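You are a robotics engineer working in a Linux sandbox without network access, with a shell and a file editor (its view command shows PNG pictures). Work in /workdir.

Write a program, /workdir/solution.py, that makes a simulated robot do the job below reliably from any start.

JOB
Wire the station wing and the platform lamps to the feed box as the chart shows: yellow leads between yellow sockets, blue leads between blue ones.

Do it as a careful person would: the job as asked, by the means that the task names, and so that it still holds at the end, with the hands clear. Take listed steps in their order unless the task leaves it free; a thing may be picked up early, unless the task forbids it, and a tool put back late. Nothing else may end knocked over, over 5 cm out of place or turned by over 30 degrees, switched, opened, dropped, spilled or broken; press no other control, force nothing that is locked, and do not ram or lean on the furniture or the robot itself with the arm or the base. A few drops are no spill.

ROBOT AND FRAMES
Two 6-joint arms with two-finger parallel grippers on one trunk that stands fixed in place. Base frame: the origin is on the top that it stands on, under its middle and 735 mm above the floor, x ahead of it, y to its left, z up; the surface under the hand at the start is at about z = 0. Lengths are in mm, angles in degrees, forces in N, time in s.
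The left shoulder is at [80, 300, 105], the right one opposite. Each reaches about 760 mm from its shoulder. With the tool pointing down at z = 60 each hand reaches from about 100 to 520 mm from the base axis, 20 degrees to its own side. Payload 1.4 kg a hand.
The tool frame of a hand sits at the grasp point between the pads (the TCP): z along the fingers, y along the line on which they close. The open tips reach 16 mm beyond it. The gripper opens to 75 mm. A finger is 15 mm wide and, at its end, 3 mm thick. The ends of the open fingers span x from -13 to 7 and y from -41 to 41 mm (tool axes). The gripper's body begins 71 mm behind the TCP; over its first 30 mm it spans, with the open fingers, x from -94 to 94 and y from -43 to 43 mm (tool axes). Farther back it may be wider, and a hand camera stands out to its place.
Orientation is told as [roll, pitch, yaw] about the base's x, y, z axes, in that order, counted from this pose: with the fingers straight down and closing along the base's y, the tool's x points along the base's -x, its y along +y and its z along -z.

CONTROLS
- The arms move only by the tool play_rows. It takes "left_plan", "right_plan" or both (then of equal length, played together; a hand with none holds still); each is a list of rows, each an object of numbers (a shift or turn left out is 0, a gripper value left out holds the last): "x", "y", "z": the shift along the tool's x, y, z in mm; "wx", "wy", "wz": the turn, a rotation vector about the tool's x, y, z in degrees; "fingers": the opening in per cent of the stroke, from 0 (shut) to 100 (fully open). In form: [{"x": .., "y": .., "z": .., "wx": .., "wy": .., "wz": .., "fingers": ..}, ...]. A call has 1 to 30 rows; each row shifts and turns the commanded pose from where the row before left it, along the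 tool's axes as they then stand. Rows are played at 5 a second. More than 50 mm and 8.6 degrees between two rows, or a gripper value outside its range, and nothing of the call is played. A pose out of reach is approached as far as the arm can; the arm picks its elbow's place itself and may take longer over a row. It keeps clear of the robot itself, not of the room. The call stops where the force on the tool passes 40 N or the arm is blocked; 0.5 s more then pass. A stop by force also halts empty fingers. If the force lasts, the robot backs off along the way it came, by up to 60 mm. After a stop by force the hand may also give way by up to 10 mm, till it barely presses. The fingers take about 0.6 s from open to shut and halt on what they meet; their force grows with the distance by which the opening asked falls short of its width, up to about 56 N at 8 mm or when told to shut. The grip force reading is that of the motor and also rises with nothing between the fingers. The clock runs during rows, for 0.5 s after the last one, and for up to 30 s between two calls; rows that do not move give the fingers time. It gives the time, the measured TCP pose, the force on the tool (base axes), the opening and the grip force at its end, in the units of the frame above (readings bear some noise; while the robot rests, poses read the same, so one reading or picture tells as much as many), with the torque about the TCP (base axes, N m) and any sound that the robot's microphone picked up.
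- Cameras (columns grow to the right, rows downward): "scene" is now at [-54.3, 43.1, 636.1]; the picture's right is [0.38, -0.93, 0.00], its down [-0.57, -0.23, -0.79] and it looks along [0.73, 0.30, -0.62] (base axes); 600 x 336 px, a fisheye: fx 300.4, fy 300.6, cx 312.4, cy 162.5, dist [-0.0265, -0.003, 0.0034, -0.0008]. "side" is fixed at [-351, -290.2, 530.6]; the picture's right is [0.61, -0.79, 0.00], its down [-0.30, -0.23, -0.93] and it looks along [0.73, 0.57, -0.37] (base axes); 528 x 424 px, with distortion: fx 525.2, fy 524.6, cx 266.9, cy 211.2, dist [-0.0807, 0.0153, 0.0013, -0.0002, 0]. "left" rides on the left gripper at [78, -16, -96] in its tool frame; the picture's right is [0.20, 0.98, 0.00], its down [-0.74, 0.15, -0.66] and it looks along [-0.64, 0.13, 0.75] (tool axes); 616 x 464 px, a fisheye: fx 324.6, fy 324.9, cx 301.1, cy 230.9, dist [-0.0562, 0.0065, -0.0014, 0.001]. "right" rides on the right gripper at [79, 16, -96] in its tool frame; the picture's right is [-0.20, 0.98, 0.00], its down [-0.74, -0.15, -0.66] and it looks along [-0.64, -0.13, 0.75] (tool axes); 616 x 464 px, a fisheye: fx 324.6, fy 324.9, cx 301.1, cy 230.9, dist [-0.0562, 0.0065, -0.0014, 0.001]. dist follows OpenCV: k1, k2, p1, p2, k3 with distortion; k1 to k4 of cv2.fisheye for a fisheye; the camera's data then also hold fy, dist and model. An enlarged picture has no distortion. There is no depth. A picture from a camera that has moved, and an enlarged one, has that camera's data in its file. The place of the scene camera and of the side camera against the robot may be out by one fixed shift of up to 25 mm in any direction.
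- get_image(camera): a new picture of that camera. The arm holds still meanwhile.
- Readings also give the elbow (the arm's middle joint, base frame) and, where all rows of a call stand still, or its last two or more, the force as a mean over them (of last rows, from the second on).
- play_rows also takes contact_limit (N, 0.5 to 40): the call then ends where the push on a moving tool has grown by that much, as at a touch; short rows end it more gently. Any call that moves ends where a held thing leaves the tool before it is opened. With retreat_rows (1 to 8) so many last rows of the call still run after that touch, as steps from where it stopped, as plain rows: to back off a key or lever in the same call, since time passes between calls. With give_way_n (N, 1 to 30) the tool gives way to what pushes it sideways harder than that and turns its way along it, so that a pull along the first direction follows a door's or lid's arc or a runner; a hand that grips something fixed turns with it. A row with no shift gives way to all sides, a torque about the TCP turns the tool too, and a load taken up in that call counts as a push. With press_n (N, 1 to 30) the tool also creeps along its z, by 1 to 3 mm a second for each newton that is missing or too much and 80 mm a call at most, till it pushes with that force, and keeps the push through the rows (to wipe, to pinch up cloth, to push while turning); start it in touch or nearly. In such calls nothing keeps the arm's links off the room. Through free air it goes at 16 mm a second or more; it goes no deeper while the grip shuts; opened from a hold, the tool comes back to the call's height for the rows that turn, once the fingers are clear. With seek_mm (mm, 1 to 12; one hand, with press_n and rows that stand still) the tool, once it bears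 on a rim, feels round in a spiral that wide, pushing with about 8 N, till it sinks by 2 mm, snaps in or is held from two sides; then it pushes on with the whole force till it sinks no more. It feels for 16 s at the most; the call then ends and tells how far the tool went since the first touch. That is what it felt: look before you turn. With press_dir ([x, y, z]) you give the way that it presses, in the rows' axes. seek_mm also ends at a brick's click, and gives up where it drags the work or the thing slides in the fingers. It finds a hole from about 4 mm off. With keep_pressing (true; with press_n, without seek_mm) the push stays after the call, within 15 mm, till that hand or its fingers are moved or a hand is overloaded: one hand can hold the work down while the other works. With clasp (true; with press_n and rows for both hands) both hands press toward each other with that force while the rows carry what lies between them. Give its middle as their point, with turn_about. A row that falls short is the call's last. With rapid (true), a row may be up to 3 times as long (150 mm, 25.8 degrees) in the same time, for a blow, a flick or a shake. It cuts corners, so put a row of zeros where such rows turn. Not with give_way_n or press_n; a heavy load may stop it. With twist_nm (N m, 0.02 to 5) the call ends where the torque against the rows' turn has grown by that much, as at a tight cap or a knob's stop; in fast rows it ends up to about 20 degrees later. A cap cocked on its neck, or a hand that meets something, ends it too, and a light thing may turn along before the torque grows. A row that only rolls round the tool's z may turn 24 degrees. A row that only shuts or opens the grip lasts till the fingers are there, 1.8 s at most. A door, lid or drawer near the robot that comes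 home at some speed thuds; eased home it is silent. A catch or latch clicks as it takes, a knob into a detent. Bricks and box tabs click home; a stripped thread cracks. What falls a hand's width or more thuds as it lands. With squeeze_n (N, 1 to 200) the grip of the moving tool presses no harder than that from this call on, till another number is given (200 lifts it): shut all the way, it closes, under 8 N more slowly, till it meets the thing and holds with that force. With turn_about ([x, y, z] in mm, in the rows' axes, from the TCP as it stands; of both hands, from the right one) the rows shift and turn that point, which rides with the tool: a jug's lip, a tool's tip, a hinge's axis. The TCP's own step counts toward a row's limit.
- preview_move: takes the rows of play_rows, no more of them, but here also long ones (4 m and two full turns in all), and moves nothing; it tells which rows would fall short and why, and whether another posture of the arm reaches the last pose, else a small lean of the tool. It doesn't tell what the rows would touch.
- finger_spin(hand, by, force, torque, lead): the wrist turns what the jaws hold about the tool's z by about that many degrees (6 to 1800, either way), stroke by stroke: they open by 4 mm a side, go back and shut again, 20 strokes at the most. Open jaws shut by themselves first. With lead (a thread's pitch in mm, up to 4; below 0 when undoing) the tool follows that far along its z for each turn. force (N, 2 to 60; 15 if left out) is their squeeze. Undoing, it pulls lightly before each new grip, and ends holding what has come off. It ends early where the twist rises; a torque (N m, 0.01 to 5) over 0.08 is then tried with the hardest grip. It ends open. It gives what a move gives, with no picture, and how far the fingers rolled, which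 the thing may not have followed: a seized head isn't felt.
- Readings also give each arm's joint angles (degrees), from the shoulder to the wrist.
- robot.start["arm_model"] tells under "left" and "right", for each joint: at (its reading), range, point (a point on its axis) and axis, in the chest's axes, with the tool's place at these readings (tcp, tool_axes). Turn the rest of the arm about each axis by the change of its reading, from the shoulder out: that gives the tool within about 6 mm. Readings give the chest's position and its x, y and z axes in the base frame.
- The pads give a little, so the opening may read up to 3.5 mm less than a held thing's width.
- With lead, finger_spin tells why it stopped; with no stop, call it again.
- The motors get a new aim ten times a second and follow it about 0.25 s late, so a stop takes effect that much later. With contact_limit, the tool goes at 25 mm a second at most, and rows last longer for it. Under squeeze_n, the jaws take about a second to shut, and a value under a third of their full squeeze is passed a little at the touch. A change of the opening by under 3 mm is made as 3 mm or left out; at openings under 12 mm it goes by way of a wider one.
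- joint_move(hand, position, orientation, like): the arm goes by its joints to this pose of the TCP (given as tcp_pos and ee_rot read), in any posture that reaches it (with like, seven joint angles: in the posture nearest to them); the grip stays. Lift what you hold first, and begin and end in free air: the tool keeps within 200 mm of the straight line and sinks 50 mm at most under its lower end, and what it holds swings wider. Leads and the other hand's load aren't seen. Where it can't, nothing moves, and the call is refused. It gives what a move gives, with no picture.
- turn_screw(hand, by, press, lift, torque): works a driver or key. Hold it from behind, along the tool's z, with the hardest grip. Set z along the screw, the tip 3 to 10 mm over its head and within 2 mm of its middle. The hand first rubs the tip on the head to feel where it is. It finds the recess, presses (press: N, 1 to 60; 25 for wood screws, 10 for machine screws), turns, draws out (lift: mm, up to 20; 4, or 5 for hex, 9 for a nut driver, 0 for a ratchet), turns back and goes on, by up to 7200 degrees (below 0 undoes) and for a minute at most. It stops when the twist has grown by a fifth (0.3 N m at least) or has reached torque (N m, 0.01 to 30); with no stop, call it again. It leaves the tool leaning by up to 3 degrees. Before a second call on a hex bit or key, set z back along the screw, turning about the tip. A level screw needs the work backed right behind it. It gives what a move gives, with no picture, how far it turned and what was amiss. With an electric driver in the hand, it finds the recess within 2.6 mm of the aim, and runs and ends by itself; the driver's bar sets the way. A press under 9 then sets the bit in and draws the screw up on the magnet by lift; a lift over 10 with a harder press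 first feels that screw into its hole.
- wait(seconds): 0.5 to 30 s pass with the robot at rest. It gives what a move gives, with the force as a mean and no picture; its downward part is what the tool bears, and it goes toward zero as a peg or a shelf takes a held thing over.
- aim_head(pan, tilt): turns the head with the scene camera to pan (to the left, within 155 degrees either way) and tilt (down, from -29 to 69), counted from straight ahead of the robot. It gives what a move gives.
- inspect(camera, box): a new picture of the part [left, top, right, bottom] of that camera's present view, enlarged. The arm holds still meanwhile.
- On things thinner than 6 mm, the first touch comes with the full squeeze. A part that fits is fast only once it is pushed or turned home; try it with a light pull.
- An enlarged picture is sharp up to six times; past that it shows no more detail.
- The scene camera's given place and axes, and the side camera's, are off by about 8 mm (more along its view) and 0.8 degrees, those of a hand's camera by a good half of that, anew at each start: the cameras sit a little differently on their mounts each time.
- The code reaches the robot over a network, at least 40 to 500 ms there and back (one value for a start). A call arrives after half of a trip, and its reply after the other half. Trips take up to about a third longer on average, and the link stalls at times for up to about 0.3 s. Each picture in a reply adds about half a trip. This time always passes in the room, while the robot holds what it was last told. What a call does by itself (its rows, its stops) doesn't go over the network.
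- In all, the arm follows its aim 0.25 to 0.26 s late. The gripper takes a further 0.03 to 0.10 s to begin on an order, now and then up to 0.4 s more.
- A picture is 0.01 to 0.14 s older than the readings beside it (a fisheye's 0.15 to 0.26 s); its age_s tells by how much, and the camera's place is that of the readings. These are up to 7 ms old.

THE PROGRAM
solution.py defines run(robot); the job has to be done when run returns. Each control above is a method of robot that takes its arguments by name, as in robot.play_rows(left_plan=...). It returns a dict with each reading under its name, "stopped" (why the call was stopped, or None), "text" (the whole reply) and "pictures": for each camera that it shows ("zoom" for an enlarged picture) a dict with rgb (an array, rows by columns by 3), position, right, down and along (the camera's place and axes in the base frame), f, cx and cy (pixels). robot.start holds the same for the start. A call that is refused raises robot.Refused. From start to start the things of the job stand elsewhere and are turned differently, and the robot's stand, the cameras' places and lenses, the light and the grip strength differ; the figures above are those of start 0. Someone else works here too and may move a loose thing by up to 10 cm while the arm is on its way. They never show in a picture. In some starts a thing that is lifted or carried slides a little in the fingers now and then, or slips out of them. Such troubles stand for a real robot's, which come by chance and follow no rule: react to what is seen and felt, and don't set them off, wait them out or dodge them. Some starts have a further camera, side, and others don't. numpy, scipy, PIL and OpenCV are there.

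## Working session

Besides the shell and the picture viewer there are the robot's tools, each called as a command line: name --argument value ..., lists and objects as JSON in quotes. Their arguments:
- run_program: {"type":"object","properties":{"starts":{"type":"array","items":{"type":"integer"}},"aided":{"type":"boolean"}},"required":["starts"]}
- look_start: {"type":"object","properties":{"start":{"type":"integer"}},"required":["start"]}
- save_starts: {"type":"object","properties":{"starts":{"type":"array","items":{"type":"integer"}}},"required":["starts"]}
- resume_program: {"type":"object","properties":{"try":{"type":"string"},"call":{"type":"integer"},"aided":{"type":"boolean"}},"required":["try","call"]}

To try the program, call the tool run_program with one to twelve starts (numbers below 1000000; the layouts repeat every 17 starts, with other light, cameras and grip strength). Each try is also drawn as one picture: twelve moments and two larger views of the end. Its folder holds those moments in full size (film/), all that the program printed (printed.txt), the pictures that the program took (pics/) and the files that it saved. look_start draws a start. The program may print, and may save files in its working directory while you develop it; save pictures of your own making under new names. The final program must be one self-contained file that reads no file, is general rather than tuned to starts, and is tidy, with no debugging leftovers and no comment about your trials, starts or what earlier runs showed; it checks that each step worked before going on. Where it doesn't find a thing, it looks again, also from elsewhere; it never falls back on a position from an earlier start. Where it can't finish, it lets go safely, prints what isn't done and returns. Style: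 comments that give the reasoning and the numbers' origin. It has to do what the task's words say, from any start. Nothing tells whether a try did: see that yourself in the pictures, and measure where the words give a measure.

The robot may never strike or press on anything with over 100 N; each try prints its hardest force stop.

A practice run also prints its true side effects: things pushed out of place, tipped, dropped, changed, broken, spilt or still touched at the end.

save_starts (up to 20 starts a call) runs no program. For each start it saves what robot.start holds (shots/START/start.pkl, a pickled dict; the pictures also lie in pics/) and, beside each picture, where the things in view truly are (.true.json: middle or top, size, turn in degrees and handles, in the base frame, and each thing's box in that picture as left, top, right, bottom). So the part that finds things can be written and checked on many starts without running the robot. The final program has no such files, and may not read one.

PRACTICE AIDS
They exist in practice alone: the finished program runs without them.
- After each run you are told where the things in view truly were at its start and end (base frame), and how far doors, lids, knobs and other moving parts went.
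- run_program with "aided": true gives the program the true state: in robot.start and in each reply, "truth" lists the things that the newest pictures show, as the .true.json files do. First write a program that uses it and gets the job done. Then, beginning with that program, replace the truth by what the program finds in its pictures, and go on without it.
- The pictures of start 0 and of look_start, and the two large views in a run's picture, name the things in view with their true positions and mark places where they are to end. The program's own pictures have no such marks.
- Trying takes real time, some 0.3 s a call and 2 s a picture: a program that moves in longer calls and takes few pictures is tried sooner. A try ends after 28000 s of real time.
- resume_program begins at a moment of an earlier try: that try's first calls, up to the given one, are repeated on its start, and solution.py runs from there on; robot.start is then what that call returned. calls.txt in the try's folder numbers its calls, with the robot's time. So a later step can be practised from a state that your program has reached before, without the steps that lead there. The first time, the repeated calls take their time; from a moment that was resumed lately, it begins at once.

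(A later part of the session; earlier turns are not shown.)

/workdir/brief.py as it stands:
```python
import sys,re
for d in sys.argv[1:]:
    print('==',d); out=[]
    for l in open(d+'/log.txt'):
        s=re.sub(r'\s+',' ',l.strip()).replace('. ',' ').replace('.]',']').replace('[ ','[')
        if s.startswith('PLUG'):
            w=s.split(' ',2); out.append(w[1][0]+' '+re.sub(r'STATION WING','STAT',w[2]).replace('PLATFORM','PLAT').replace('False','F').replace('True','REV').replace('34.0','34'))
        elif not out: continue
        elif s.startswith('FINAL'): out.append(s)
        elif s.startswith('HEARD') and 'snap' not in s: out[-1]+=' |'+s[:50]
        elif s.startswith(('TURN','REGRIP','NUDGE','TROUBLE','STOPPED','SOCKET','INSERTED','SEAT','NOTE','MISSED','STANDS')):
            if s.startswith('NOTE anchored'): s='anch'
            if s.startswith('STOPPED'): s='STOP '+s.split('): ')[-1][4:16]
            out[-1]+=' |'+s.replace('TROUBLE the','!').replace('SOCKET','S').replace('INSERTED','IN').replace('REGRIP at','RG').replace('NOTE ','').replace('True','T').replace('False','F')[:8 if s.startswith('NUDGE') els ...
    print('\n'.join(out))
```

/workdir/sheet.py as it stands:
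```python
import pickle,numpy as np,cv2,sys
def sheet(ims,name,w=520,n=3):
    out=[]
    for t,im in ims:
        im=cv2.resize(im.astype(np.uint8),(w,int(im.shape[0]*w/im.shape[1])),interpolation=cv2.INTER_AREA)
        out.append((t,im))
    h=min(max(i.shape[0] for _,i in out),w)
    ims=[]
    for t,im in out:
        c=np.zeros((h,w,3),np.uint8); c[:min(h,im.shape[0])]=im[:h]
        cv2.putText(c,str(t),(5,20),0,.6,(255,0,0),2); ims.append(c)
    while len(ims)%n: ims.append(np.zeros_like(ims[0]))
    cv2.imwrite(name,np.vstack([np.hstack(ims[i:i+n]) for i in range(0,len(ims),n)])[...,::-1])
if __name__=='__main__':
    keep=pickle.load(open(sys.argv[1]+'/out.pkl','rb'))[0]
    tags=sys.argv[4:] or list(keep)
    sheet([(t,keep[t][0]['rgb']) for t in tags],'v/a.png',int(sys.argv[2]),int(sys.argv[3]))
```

```bash
cd /workdir && cp -r src src_ctx7 && python3 brief.py runs/023_start86 runs/023_start89 | cut -c1-220; grep -n "STANDS" runs/023_start*/log.txt | awk -F'[:/]' '{print $2, $5}' | awk '{k=$1; a[k]=a[k]" "$3":"$4} END{for(k in a) print k, a[k]}' | cut -c1-400
```

```text
== runs/023_start86
b STAT [-38 36 6] -103 (-25, F, 2) -0.4 28.4 |NUDGE 12
y PLAT [-43 -74 6] 119 (34, REV, 2) 3.7 65.9 |TURN to [-110 0 6] 129
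b STAT [-54 36 6] -114 (-25, F, -2) 2.0 112.7 |NUDGE 9 
y PLAT [-111 5 5] 130 (15, F, 0) 8.2 155.1 |RG [-170 20 6] 130 |S -197.8 0 |MISSED [1.98 -0.45 -1.64] |! plug has slid in the fingers
b STAT [-53 35 6] -116 (-25, F, 0) 5.7 254.2 |RG [-230 -20 6] -96 |S 197.8 0 |MISSED [4.47 2.82 -11.46] |! plug has slid in the fingers |STOP force on the |anch |unseen blue STATION WING
y STAT [-146 130 6] -67 (15, F, 0) 8.2 370.7 |RG [-190 60 6] -57 |S 231.8 5 |IN T 14.0 466.2 |unseen blue STATION WING
b PLAT [-154 -70 6] 113 (34, F, 0) 17.8 470.1 |S -231.8 0 |IN T 14.0 544.0 |unseen blue STATION WING
y PLAT [-157 -2 5] 146 (15, F, 0) 18.0 547.8 |RG [-190 0 6] 146 |S -197.8 0 |IN T 14.1 623.7 |unseen blue STATION WING
y WING [-190 122 6] -110 (5, F, 0) 20.0 627.6 |RG [-110 100 6] -50 |! plug does not sit well in the fing |unseen blue STATION WING
y WING [-113 98 5] -71 (15, F, 0) 20.0 691.9 |RG [-130 100 6] -51 |S -60.95 40 |! plug has slid in the fingers |unseen blue STATION WING
y WING [-143 97 6] -75 (15, F, 0) 20.0 778.7 |RG [-150 80 6] -55 |S -60.95 40 |IN T 13.6 880.9 |unseen blue STATION WING
b WING [-81 35 6] -102 (15, F, 0) 12.1 884.8 |RG [-70 0 6] -72 |S -94.95 40 |IN T 13.7 972.6 |unseen blue STATION WING
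b LAMPS [-191 -88 5] 114 (34, F, 0) 20.0 976.2 |S 60.95 0 |IN T 13.8 1043.2 |STANDS 60.95 0.65 |unseen blue STATION WING
y LAMPS [-72 -79 5] 120 (-25, F, -2) 20.0 1046.8 |RG [-130 -60 6] 120 |! plug does not sit well in the fing |STANDS 60.95 0.64 |unseen blue STATION WING
y LAMPS [-127 -50 5] 121 (34, F, 0) 9.2 1119.2 |RG [-150 -20 6] 121 |S 94.95 0 |IN T 13.4 1207.4 |STANDS 60.95 0.66 |unseen blue STATION WING |search 1 |STANDS 60.95 0.65 |search 2 |STANDS 60.95 0.66 |unseen blue STATION
FINAL [('Sb', 0.0), ('Wb', 13.7), ('Lb', 13.8), ('Pb', 14.0), ('Sy', 14.0), ('Wy', 13.6), ('Ly', 13.4), ('Py', 14.1)]
== runs/023_start89
y PLAT [-39 -63 6] 107 (-25, F, -2) -0.6 33.2 |NUDGE 12
b STAT [-57 39 6] -128 (-25, F, -2) 3.0 68.3 |RG [-130 20 6] -108 |S 197.8 0 |! plug in the fingers is not clearly
y PLAT [-56 -63 5] 109 (-15, F, 2) 3.2 158.7 |RG [-130 -60 6] 109 |S -197.8 0 |IN T 13.8 237.4
b STAT [-134 18 6] -130 (15, F, 0) 12.6 241.0 |RG [-130 -20 6] -90 |! plug does not sit well in the fing
y STAT [-147 122 6] -94 (15, F, 0) 17.6 304.2 |RG [-230 100 6] -94 |S 231.8 0 |IN T 13.5 381.3
b STAT [-132 -19 6] -120 (15, F, 0) 14.3 385.5 |RG [-130 -60 6] -100 |! plug does not sit well in the fing
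b PLAT [-174 -37 6] 86 (34, F, 0) 16.3 446.0 |S -231.8 0 |IN T 13.7 510.2
b STAT [-131 -59 6] -110 (34, F, -2) 5.1 513.8 |S 197.8 0 |IN F 14.1 589.9
y WING [-184 126 6] -115 (15, F, 0) 20.0 594.0 |RG [-170 100 6] -95 |S -60.95 40 |IN T 13.8 678.1
b WING [-41 29 5] -104 (-25, F, 2) 1.7 681.7 |NUDGE 12 |STOP force on the
b WING [-33 29 6] -111 (-25, F, 2) -1.9 737.8 |NUDGE 20 |anch |STOP force on the
b LAMPS [-210 -37 5] 123 (34, F, 0) 20.0 789.6 |anch |S 60.95 0 |IN T 13.8 853.1
b WING [-35 46 6] -119 (-25, F, 2) -2.0 856.6 |NUDGE 20 |STOP force on the |! hand met something over the plug |anch |STANDS 60.95 0.52
y LAMPS [-78 -76 5] 103 (15, F, 0) 8.9 897.4 |RG [-110 -40 6] 103 |S 94.95 0 |IN T 13.8 974.5
b WING [-36 42 6] -112 (-15, F, 2) -2.5 978.5 |NUDGE 20 |STOP force on the |! hand met something over the plug |anch |STANDS 60.95 0.57
b WING [-36 41 6] -111 (-15, F, 2) -2.5 1012.4 |NUDGE 20 |! plug is not clearly seen |STOP force on the |STANDS 197.8 0.0 |STANDS 231.8 0.0 |unseen blue STATION WING |unseen yellow STATION WING
b WING [-23 106 6] -132 (-25, F, 2) -3.9 1048.2 |NUDGE 15 |anch |! plug is not clearly seen
b WING [-23 106 6] -132 (-25, F, 2) -3.9 1072.4 |NUDGE 15 |! plug is not clearly seen
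b WING [-23 106 6] -132 (-25, F, 2) -3.8 1094.9 |NUDGE 15 |! plug is not clearly seen
b WING [-23 106 6] -132 (-25, F, 2) -3.8 1117.2 |NUDGE 15 |! plug is not clearly seen
b WING [-23 106 6] -132 (-25, F, 2) -3.9 1139.5 |NUDGE 15 |! plug is not clearly seen
b WING [-24 106 6] -133 (-25, F, 2) -3.9 1162.1 |NUDGE 15 |! plug is not clearly seen
b WING [-23 106 6] -132 (-25, F, 2) -3.9 1184.7 |NUDGE 15 |! plug is not clearly seen |search 1 |search 2 |search 3
FINAL [('Sb', 14.1), ('Wb', 0.0), ('Lb', 13.8), ('Pb', 13.7), ('Sy', 13.5), ('Wy', 13.8), ('Ly', 13.8), ('Py', 13.8)]
023_start98  -197.8:0.74 -197.8:0.75 -197.8:0.74 -197.8:0.73 60.95:0.66 -197.8:0.75 60.95:0.66 -197.8:0.69
023_start89  60.95:0.52 60.95:0.57 197.8:0.0 231.8:0.0
023_start100  -60.95:0.36
023_start101  197.8:0.47 231.8:0.37 197.8:0.47 231.8:0.37 197.8:0.48 231.8:0.37 197.8:0.47 231.8:0.37 197.8:0.47 231.8:0.37 197.8:0.47 231.8:0.38 197.8:0.47 231.8:0.37 197.8:0.47 231.8:0.37
023_start94  -231.8:0.58
023_start86  60.95:0.65 60.95:0.64 60.95:0.66 60.95:0.65 60.95:0.66 60.95:0.66
023_start96  60.95:0.69 60.95:0.7
```

```bash
cd /workdir && grep -n "MISSED" runs/023_start86/log.txt; ls runs/023_start86 | head -5; ls runs/023_start86 | grep -v "^d[0-9]"; cat ds.py
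```

```text
149:  MISSED [ 1.98 -0.45 -1.64]
221:  MISSED [  4.47   2.82 -11.46]
calls.txt
d001_survey.jpg
d002_find.jpg
d003_lying.jpg
d004_lying.jpg
calls.txt
film
film.png
log.txt
meta.pkl
pics
printed.txt
solution.py
import sys,glob,cv2
from sheet import sheet
# ds.py RUNNO W N start:id ...
run,w,n=sys.argv[1],int(sys.argv[2]),int(sys.argv[3]); ims=[]
for a in sys.argv[4:]:
    s,ids=a.split(':')
    for i in ids.split(','):
        for f in sorted(glob.glob(f'runs/{run}_start{s}/d{int(i):03d}_*.jpg')): ims.append((s+' '+f.split('/')[-1][1:-4],cv2.imread(f)[...,::-1]))
sheet(ims,'v/a.png',w,n)
```

```bash
cd /workdir && sed -n 128,152p runs/023_start86/log.txt | cut -c1-200; echo ...; sed -n 195,228p runs/023_start86/log.txt | cut -c1-200
```

```text
  REGRIP at [-170.   20.    6.] 130
  down 0.5067994339275588 [-0.7, 0.3, 2.7]
  pivoted [ 3.52 -0.9  -0.75  2.34  1.03] 0.7 12.0 [-3.3, 1.2, 3.1]
  grip 11.2 204.1
  held [ 4. -3.  0.] [ 0.5 -0.7 -1.5] 0.85 11.2 new
   # 25 held
  SOCKET -197.8 0
  look 0 [ 0.1  0.2  0.1 -0.9  1.2  0.6] 0.99 384
   # 26 aim
  held [ 4. -3. -0.] [ 0.1 -0.8 -1. ] 0.79 11.2 kept
   # 27 held
  held [ 4. -3. -0.] [ 0.1 -0.8 -1. ] 0.81 11.2 kept
   # 28 held
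  socket tip [-1.8  0.   2.3] lean [-4.1 -2.2] 0.65 263 [0.1, 1.3, 1.0]
  held [ 4. -3. -0.] [ 0.1 -0.8 -1. ] 0.85 11.2 kept
   # 29 held
  socket tip [0.6 0.2 4.9] lean [-2.1  0.1] 0.78 322 [-0.1, 1.3, 1.4]
  press 8 True [-0.6  3.   0.1 13.3 -0.7 -0. ] [-6.8 -0.2 12.5]
  held [ 5. -7.  0.] [-0.  -0.8 -0.7] 0.83 11.2 new
   # 30 held
  socket tip [ 2.  -0.4 -1.6] lean [-0.3 -0.7] 0.59 235 [-4.9, 4.7, 12.5]
  MISSED [ 1.98 -0.45 -1.64]
  look 0 [-0.1  0.2 -0.4 -1.1  1.   0.3] 0.65 217
   # 31 aim
  held [ 5. -8.  0.] [ 0.1 -0.9 -0.6] 0.76 11.2 kept
...
   # 42 held
  socket tip [-2.9 -2.1 21.2] lean [-3.7 -2.1] 0.9 302 [0.6, 0.7, 1.9]
  held [-5. -2.  1.] [ 0.  -0.8  0. ] 0.72 11.2 kept
   # 43 held
  socket tip [-1.9 -0.2 -0.5] lean [-1.2  0.5] 0.69 228 [-2.4, 0.0, 1.2]
  held [-5. -2.  0.] [-0.  -0.8 -0. ] 0.87 11.2 kept
   # 44 held
  socket tip [ 1.8 -0.5  0.1] lean [-1.9  0. ] 0.79 243 [0.1, 1.7, 2.7]
  held [-5. -2.  0.] [-0.  -0.8 -0. ] 0.81 11.2 kept
   # 45 held
  socket tip [-1.3  2.   0.7] lean [-2.3 -0.1] 0.82 267 [0.1, 0.6, 1.4]
  held [-5. -2.  0.] [-0.  -0.8 -0. ] 0.81 11.2 kept
   # 46 held
  socket tip [-0.8  0.8  1. ] lean [-2.1  0.2] 0.84 273 [0.1, 0.3, 0.3]
  press 8 True [ 0.6  4.5 -0.6  8.1  4.9 -0.2] [-0.2  2.8  9.6]
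  held [-5. -2.  0.] [ 0.  -0.8 -0. ] 0.78 11.2 kept
   # 47 held
  socket tip [ 1.1  1.  -8.3] lean [-2.5 -0.9] 0.56 176 [1.8, 2.1, 9.6]
  press 10 True [ 0.4  5.6  0.2 10.1  6.6 -0.2] [ 0.6  2.3 12.5]
  press 12 True [ 0.3  6.   1.3 11.2  7.3 -0.4] [ 1.   1.  13.7]
  press 14 True [ 0.3  6.6  2.1 12.8  8.3 -0.6] [-0.1  1.3 15.6]
  press 16 True [ 0.2  7.2  2.7 14.3  8.8 -1.2] [-0.2  2.5 17.2]
  held [-13. -12.   0.] [-0.4 -0.7  0.6] 0.85 11.2 new
   # 48 held
  socket tip [  4.5   2.8 -11.5] lean [ 5.5 -3.8] 0.45 65 [1.6, 1.9, 17.2]
   # 49 nosocket
  MISSED [  4.47   2.82 -11.46]
  look 0 [-0.3  0.4 -1.3  0.5  1.2 -2.2] 0.67 85
   # 50 aim
  held [-15. -13.   0.] [-0.4 -0.5  0.7] 0.6 11.2 kept
   # 51 held
TROUBLE the plug has slid in the fingers
STOPPED stopped in row 12 (left hand): the force on the tool passed its limit  361.0 [-8.   3.1 -3.4 84.  25.5 37.3] [2.4, -0.9, -1.9]
NOTE anchored [ 0.75 -2.12 -1.47  1.58  1.44 -0.07] [ 0.1   0.05  0.15 -0.13  0.1   0.14]
```

```bash
cd /workdir && grep -n -B2 "STANDS" runs/023_start101/log.txt | head -20 | cut -c1-160;  grep -n -B2 "STANDS" runs/023_start100/log.txt | head; grep -n -B2 "STANDS" runs/023_start89/log.txt | head -30
```

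```text
475-  INSERTED True 14.5 796.5
476-   # 122 survey
477:  STANDS 197.8 0.47
478:  STANDS 231.8 0.37
--
482-NOTE search 1
483-   # 123 survey
484:  STANDS 197.8 0.47
485:  STANDS 231.8 0.37
--
495-NOTE search 2
496-   # 124 survey
497:  STANDS 197.8 0.48
498:  STANDS 231.8 0.37
--
504-NOTE search 3
505-   # 125 survey
506:  STANDS 197.8 0.47
507:  STANDS 231.8 0.37
--
659-  INSERTED True 14.6 957.9
660-   # 162 survey
661:  STANDS -60.95 0.36
545-NOTE anchored [-0.4  -2.43 -1.72  1.25  0.31 -1.25] [ 0.03  0.06 -0.02  0.07 -0.11 -0.04]
546-   # 125 survey
547:  STANDS 60.95 0.52
--
616-NOTE anchored [-0.52 -2.39 -1.6   1.92 -0.27 -0.88] [ 0.06 -0.01  0.08 -0.07  0.02  0.06]
617-   # 144 survey
618:  STANDS 60.95 0.57
--
634-STOPPED stopped in row 20 (left hand): the force on the tool passed its limit  1048.2 [  6.3 -12.4 -13.   -0.7  -6.9  21.5] [-0.4, 0.9, 0.1]
635-   # 149 survey
636:  STANDS 197.8 0.0
637:  STANDS 231.8 0.0
```

```bash
cd /workdir && python3 - <<'E'
import glob,cv2
from sheet import sheet
ims=[]
for s,i in (('101',122),('100',162),('89',144),('89',149)):
    f=glob.glob(f'runs/023_start{s}/d{i:03d}_*.jpg')[0]; im=cv2.imread(f)[...,::-1]; print(im.shape); ims.append((s+' '+str(i),im))
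sheet(ims,'v/a.png',900,2)
E
```

```text
(600, 600, 3)
(600, 600, 3)
(600, 600, 3)
(600, 600, 3)
```

View /workdir/v/a.png

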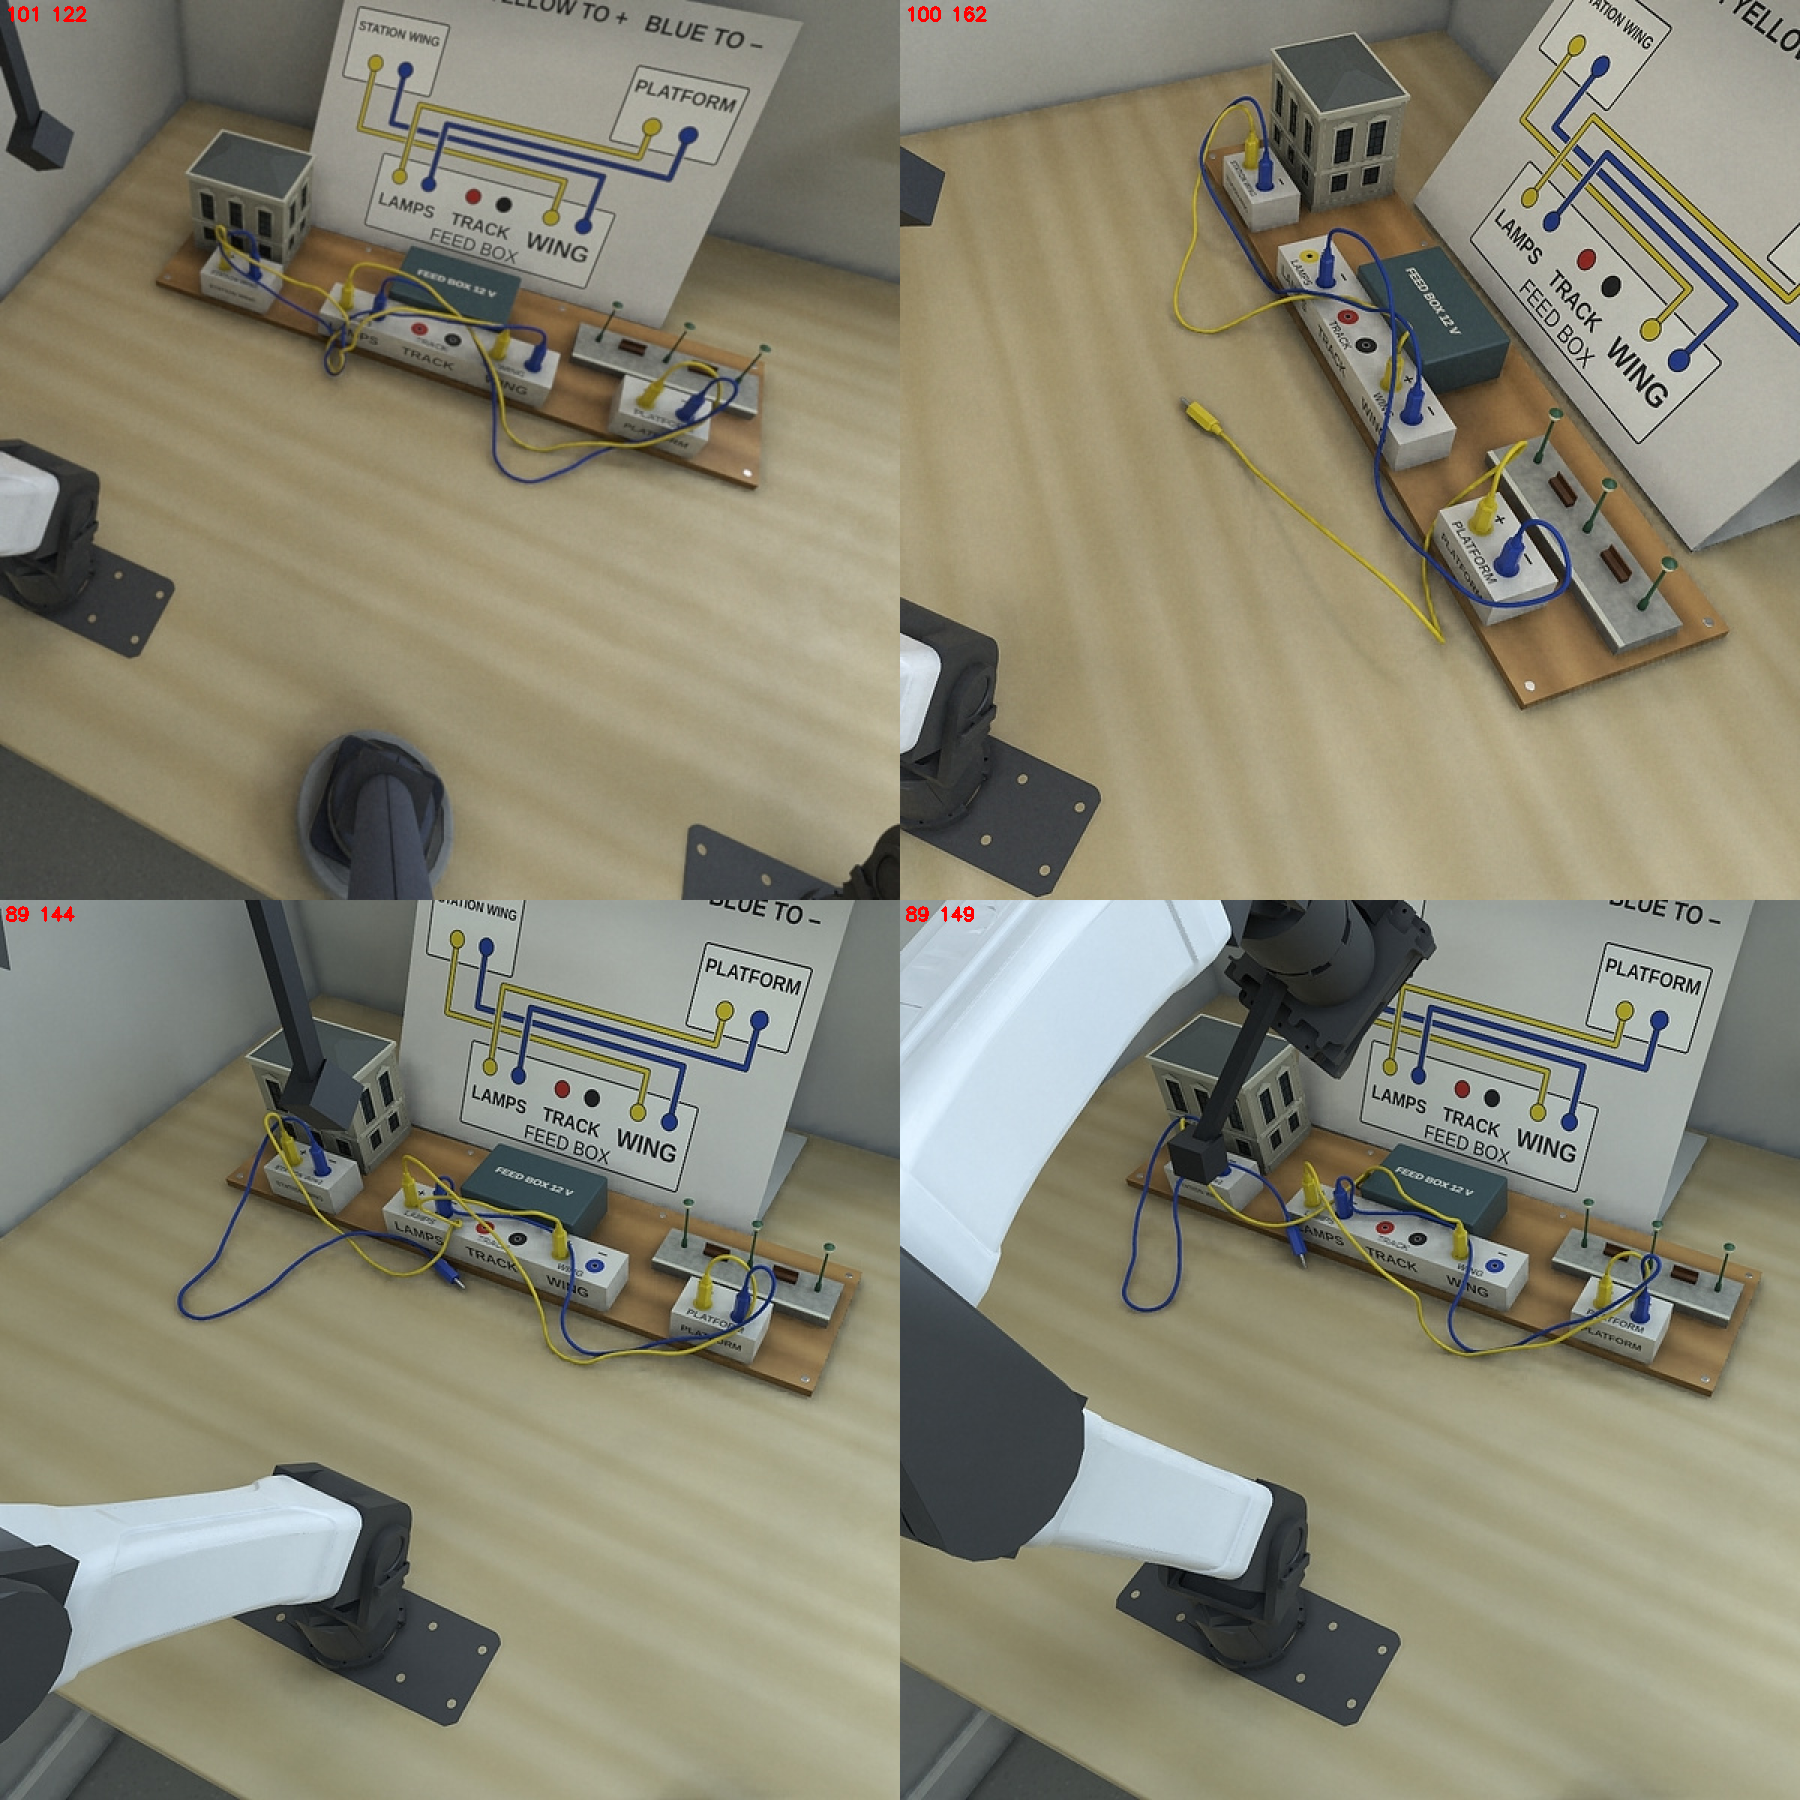

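```bash
cd /workdir && grep -n "survey$" runs/023_start89/log.txt | tr '\n' ' '; echo; grep -n "option blue WING\|^PLUG" runs/023_start89/log.txt | cut -c1-140 | head -30; python3 - <<'E'
import glob,cv2
from sheet import sheet
ims=[]
fs=sorted(glob.glob('runs/023_start89/d*_survey.jpg'))
for f in fs[:12]:
    im=cv2.imread(f)[...,::-1][100:400,80:600]; ims.append((f.split('/')[-1][:4],im))
sheet(ims,'v/a.png',620,3)
E
```

```text
9:   # 1 survey 36:   # 6 survey 78:   # 16 survey 130:   # 28 survey 161:   # 34 survey 213:   # 46 survey 243:   # 52 survey 293:   # 64 survey 343:   # 76 survey 401:   # 91 survey 434:   # 97 survey 473:   # 106 survey 519:   # 118 survey 546:   # 125 survey 598:   # 139 survey 617:   # 144 survey 635:   # 149 survey 652:   # 152 survey 662:   # 155 survey 672:   # 158 survey 682:   # 161 survey 692:   # 164 survey 702:   # 167 survey 712:   # 170 survey 715:   # 171 survey 722:   # 172 survey 725:   # 173 survey 
22:PLUG yellow PLATFORM [-39. -63.   6.] 107 (-25, False, -2) -0.6 33.2
49:PLUG blue STATION WING [-57.  39.   6.] -128 (-25, False, -2) 3.0 68.3
90:PLUG yellow PLATFORM [-56. -63.   5.] 109 (-15, False, 2) 3.2 158.7
141:PLUG blue STATION WING [-134.   18.    6.] -130 (15, False, 0) 12.6 241.0
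173:PLUG yellow STATION WING [-147.  122.    6.] -94 (15, False, 0) 17.6 304.2
223:PLUG blue STATION WING [-132.  -19.    6.] -120 (15, False, 0) 14.3 385.5
254:PLUG blue PLATFORM [-174.  -37.    6.] 86 (34.0, False, 0) 16.3 446.0
302:PLUG blue STATION WING [-131.  -59.    6.] -110 (34.0, False, -2) 5.1 513.8
351:PLUG yellow WING [-184.  126.    6.] -115 (15, False, 0) 20.0 594.0
407:    option blue WING [-41.  29.   5.] -104 442 52.0 (-25, False, 2) 1.7
408:PLUG blue WING [-41.  29.   5.] -104 (-25, False, 2) 1.7 681.7
440:    option blue WING [-33.  29.   6.] -111 454 116.0 (-25, False, 2) -1.9
441:PLUG blue WING [-33.  29.   6.] -111 (-25, False, 2) -1.9 737.8
479:    option blue WING [-24.  50.   6.] -146 490 162.0 (-25, False, 2) -3.8
481:PLUG blue LAMPS [-210.  -37.    5.] 123 (34.0, False, 0) 20.0 789.6
524:    option blue WING [-35.  46.   6.] -119 490 223.0 (-25, False, 2) -2.0
525:PLUG blue WING [-35.  46.   6.] -119 (-25, False, 2) -2.0 856.6
552:    option blue WING [-36.  42.   6.] -111 550 124.0 (-15, False, 2) -2.3
554:PLUG yellow LAMPS [-78. -76.   5.] 103 (15, False, 0) 8.9 897.4
601:    option blue WING [-36.  42.   6.] -112 550 130.0 (-15, False, 2) -2.5
602:PLUG blue WING [-36.  42.   6.] -112 (-15, False, 2) -2.5 978.5
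621:    option blue WING [-36.  41.   6.] -111 634 128.0 (-15, False, 2) -2.5
622:PLUG blue WING [-36.  41.   6.] -111 (-15, False, 2) -2.5 1012.4
643:    option blue WING [-23. 106.   6.] -132 742 163.0 (-25, False, 2) -3.9
644:PLUG blue WING [-23. 106.   6.] -132 (-25, False, 2) -3.9 1048.2
654:    option blue WING [-23. 106.   6.] -132 874 164.0 (-25, False, 2) -3.9
655:PLUG blue WING [-23. 106.   6.] -132 (-25, False, 2) -3.9 1072.4
664:    option blue WING [-23. 106.   6.] -132 1030 163.0 (-25, False, 2) -3.8
665:PLUG blue WING [-23. 106.   6.] -132 (-25, False, 2) -3.8 1094.9
674:    option blue WING [-23. 106.   6.] -132 1210 163.0 (-25, False, 2) -3.8
```

View /workdir/v/a.png

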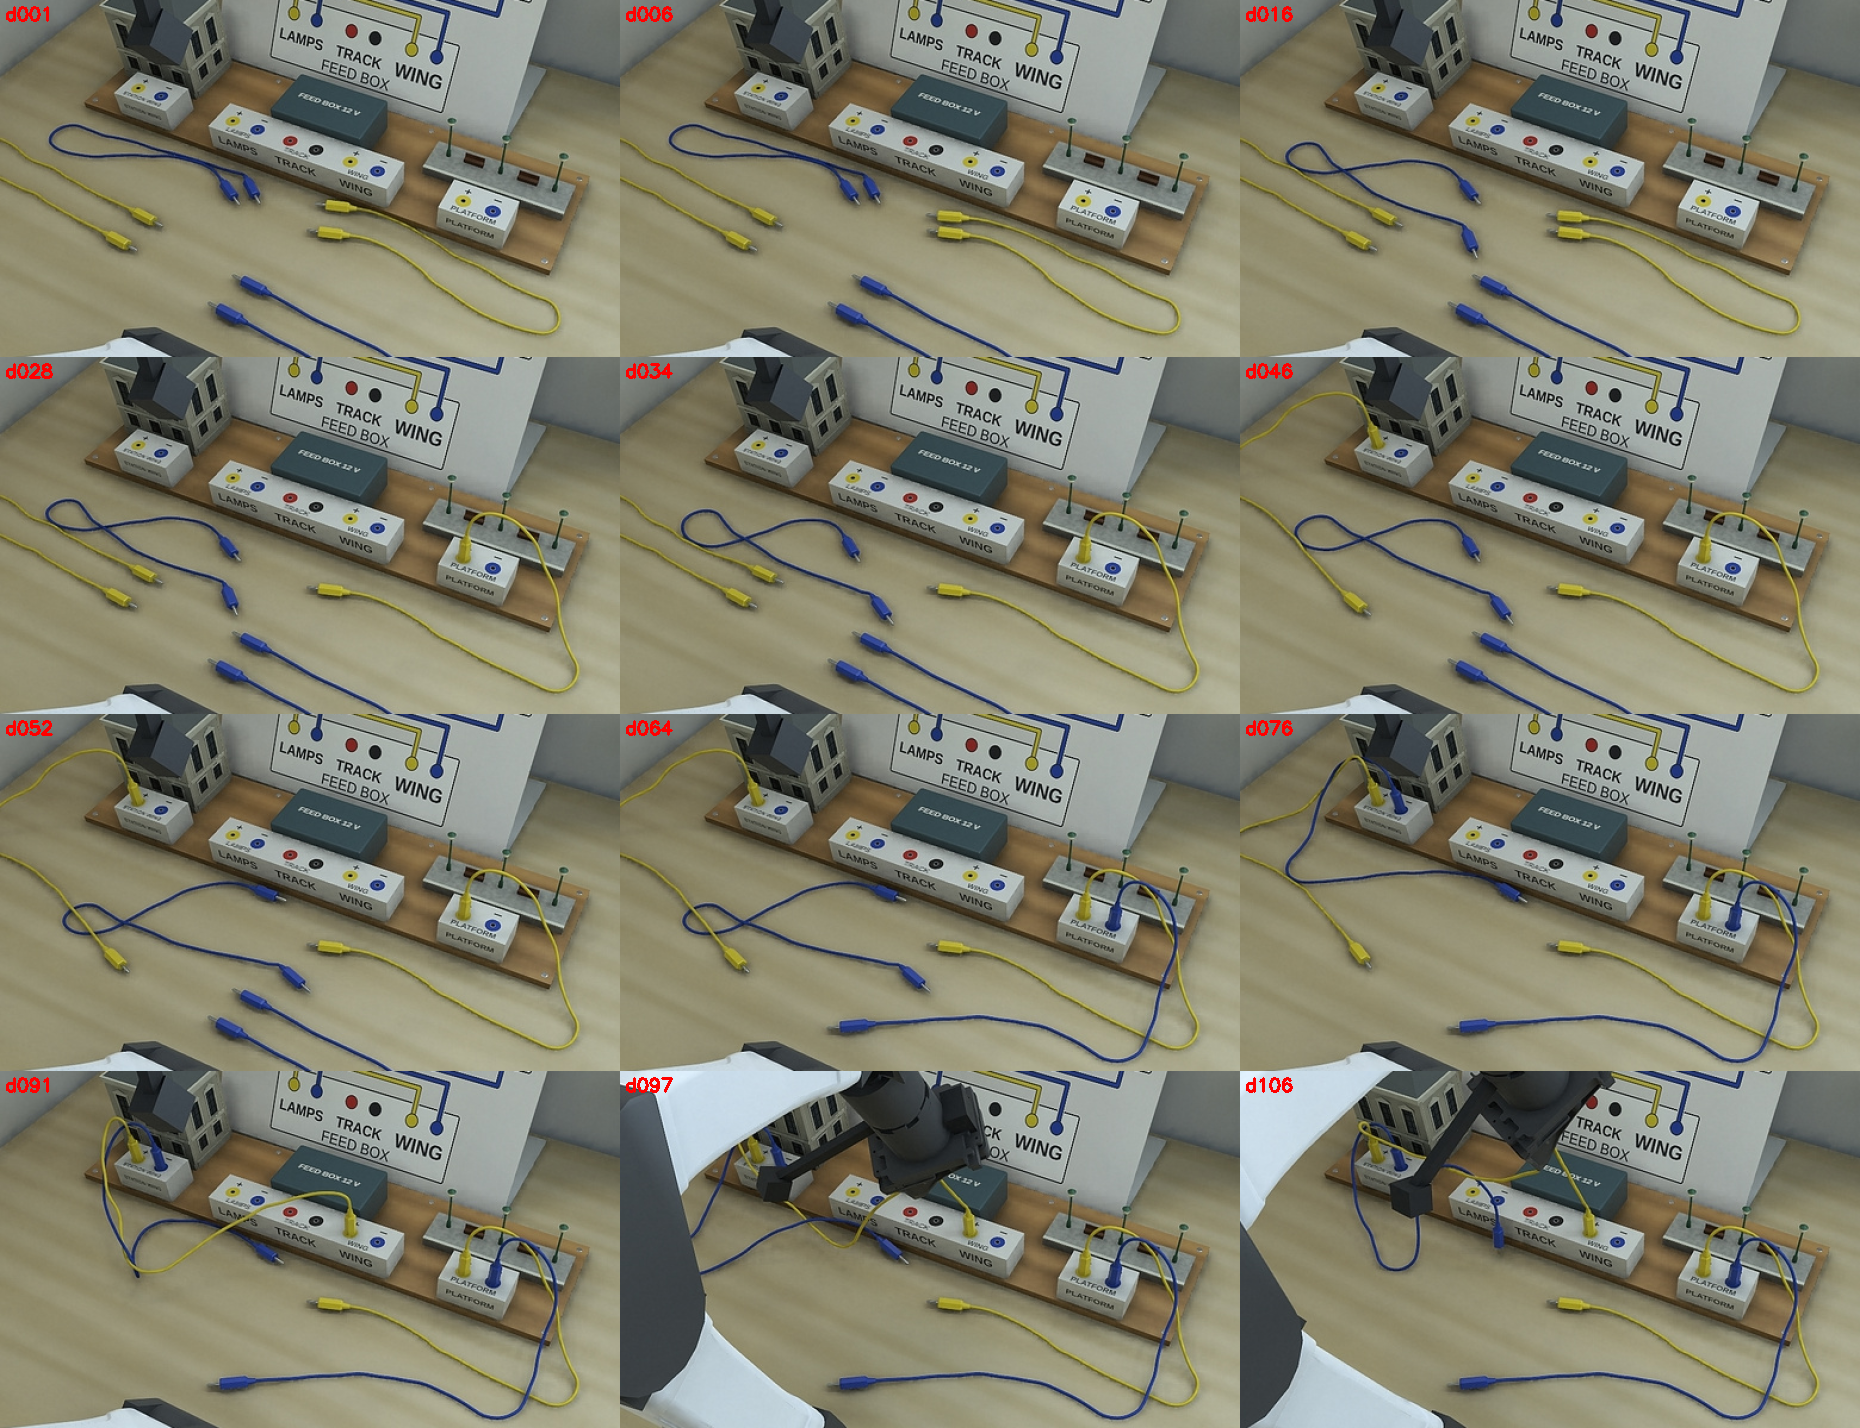

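```bash
cd /workdir && cat piv2.py | head -30; python3 piv2.py runs/023_start* | cut -c1-200 | head -70
```

```text
import sys,re
n=bad=0
for d in sys.argv[1:]:
    L=[re.sub(r'\s+',' ',l.strip()).replace('. ',' ').replace('.]',']').replace('[ ','[') for l in open(d+'/log.txt') if not l.strip().startswith(('#','look'))]
    for i,l in enumerate(L):
        if l.startswith('PLUG'): plug=l
        if l.startswith('REGRIP'):
            n+=1; j=i+1
            while j<len(L) and not L[j].startswith(('SOCKET','TROUBLE')): j+=1
            if j<len(L) and L[j].startswith('TROUBLE'):
                bad+=1; print(d[5:],plug[5:].rsplit(' ',2)[0],'|',L[i-1],'|',' | '.join(x[:70] for x in L[i:j]))
print(n,bad)
023_start100 yellow STATION WING [-158 90 6] -96 (5, False, 0) | held [40 -26 11] [4.6 0.5 -1.4] 0.89 9.9 new | REGRIP at [-90 0 6] -56 | down 6.5771865140205605 [-0.5, 0.6, 6.1] | pivoted [-0.02 -1.3
023_start100 yellow WING [-215 101 6] -121 (5, False, 0) | held [-0 -27 0] [1.6 0.2 1 ] 0.8 11.4 new | REGRIP at [-270 160 6] 169 | down 2.2307287328073846 [0.2, -0.1, 3.1] | pivoted [0.68 0.96 -0.29 
023_start100 yellow WING [-275 157 5] -166 (15, False, 0) | held [42 -17 7] [2.5 0.4 -4.4] 0.81 9.1 new | REGRIP at [-270 140 6] 174 | down 6.78158534684483 [-1.1, -2.1, 4.6] | pivoted [1.19 0.7 -0.23
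023_start100 blue WING [-109 109 6] -86 (-25, False, 0) | held [16 -58 9] [7 -0.1 -0.9] 0.74 9.1 new | REGRIP at [-130 80 6] -46 | down 6.105999744187207 [-2.7, 0.0, 6.9] | pivoted [0.38 -1.36 0.87 -5
023_start101 blue WING [-53 88 6] -119 (-25, False, -2) | held [5 -60 5] [4.6 -0.6 1.7] 0.67 11.1 new | REGRIP at [-150 120 6] -119 | down 4.184118989625334 [1.8, -1.0, 2.2] | STOPPED stopped in row 1
023_start86 yellow WING [-190 122 6] -110 (5, False, 0) | held [0 -27 -0] [4 -0.5 5.1] 0.89 11.2 new | REGRIP at [-110 100 6] -50 | down -0.6148413499881729 [-3.6, 0.6, 4.3] | pivoted [-0.47 -0.92 0.7
023_start86 yellow LAMPS [-72 -79 5] 120 (-25, False, -2) | held [1 -58 1] [2 -0.3 3.6] 0.76 11.2 new | REGRIP at [-130 -60 6] 120 | down -0.9722056679062341 [-3.6, 0.3, 8.3] | pivoted [1.26 0.67 -0.7
023_start89 blue STATION WING [-134 18 6] -130 (15, False, 0) | held [1 -16 -0] [2.8 -0.6 1.9] 0.81 11.4 new | REGRIP at [-130 -20 6] -90 | down 0.7943420415207338 [-1.4, 0.9, 7.8] | pivoted [-0.83 0.
023_start89 blue STATION WING [-132 -19 6] -120 (15, False, 0) | held [2 -16 0] [0.6 -0.5 2.2] 0.82 11.4 new | REGRIP at [-130 -60 6] -100 | down -0.3698889802042631 [-1.6, 1.5, 8.9] | pivoted [-0.8 0
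023_start92 yellow LAMPS [-111 -32 6] 118 (15, False, 0) | held [1 -19 -1] [2.1 -1.3 -2.2] 0.82 11.3 new | REGRIP at [-70 0 6] 68 | down 3.0851646102715176 [-1.5, 0.0, 4.6] | pivoted [0.68 -1.28 -0.76
023_start94 blue STATION WING [-54 107 6] -103 (-5, False, 0) | held [0 -39 0] [4.8 0.3 4 ] 0.83 11.2 new | REGRIP at [-90 40 6] -63 | down -1.3264844627244878 [-2.8, 1.0, 4.6] | pivoted [-0.26 -0.83 
023_start94 blue STATION WING [-92 42 6] -84 (15, False, 0) | held [-6 -26 -1] [2.3 0.6 4 ] 0.85 11.5 new | REGRIP at [-90 20 6] -64 | down -2.6404640635314394 [-0.6, 1.1, 3.9] | pivoted [-0.54 -0.38 
023_start94 blue STATION WING [-92 24 6] -85 (15, False, 0) | held [48 -21 9] [0.3 0.2 2.9] 0.84 11.2 new | REGRIP at [-110 0 6] -75 | down -1.5527195736398278 [-3.1, 1.2, 4.5] | pivoted [-0.44 -0.19 
023_start94 blue STATION WING [-107 7 6] -92 (15, False, 0) | held [-5 -18 -1] [1.9 0.2 2.1] 0.82 11.5 new | REGRIP at [-130 -40 6] -92 | down -1.378889966361327 [-3.8, 0.6, 3.6] | pivoted [-0.33 -0.1
023_start98 yellow PLATFORM [-60 -98 5] 123 (-15, False, 0) | held [-2 -48 -1] [1.7 0.2 0.5] 0.83 11.2 new | REGRIP at [-170 -20 6] 123 | down 0.4283676969405086 [-2.3, -0.3, 6.4] | pivoted [1.3 0.02 
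023_start98 blue WING [-109 106 6] -105 (5, False, 0) | held [16 -27 4] [2.6 0 -1.3] 0.81 10.1 new | REGRIP at [-70 80 6] -55 | down 3.7501179130566715 [-2.6, 0.9, 5.2] | pivoted [0.3 -2.2 1.29 -1.98 
59 16
```

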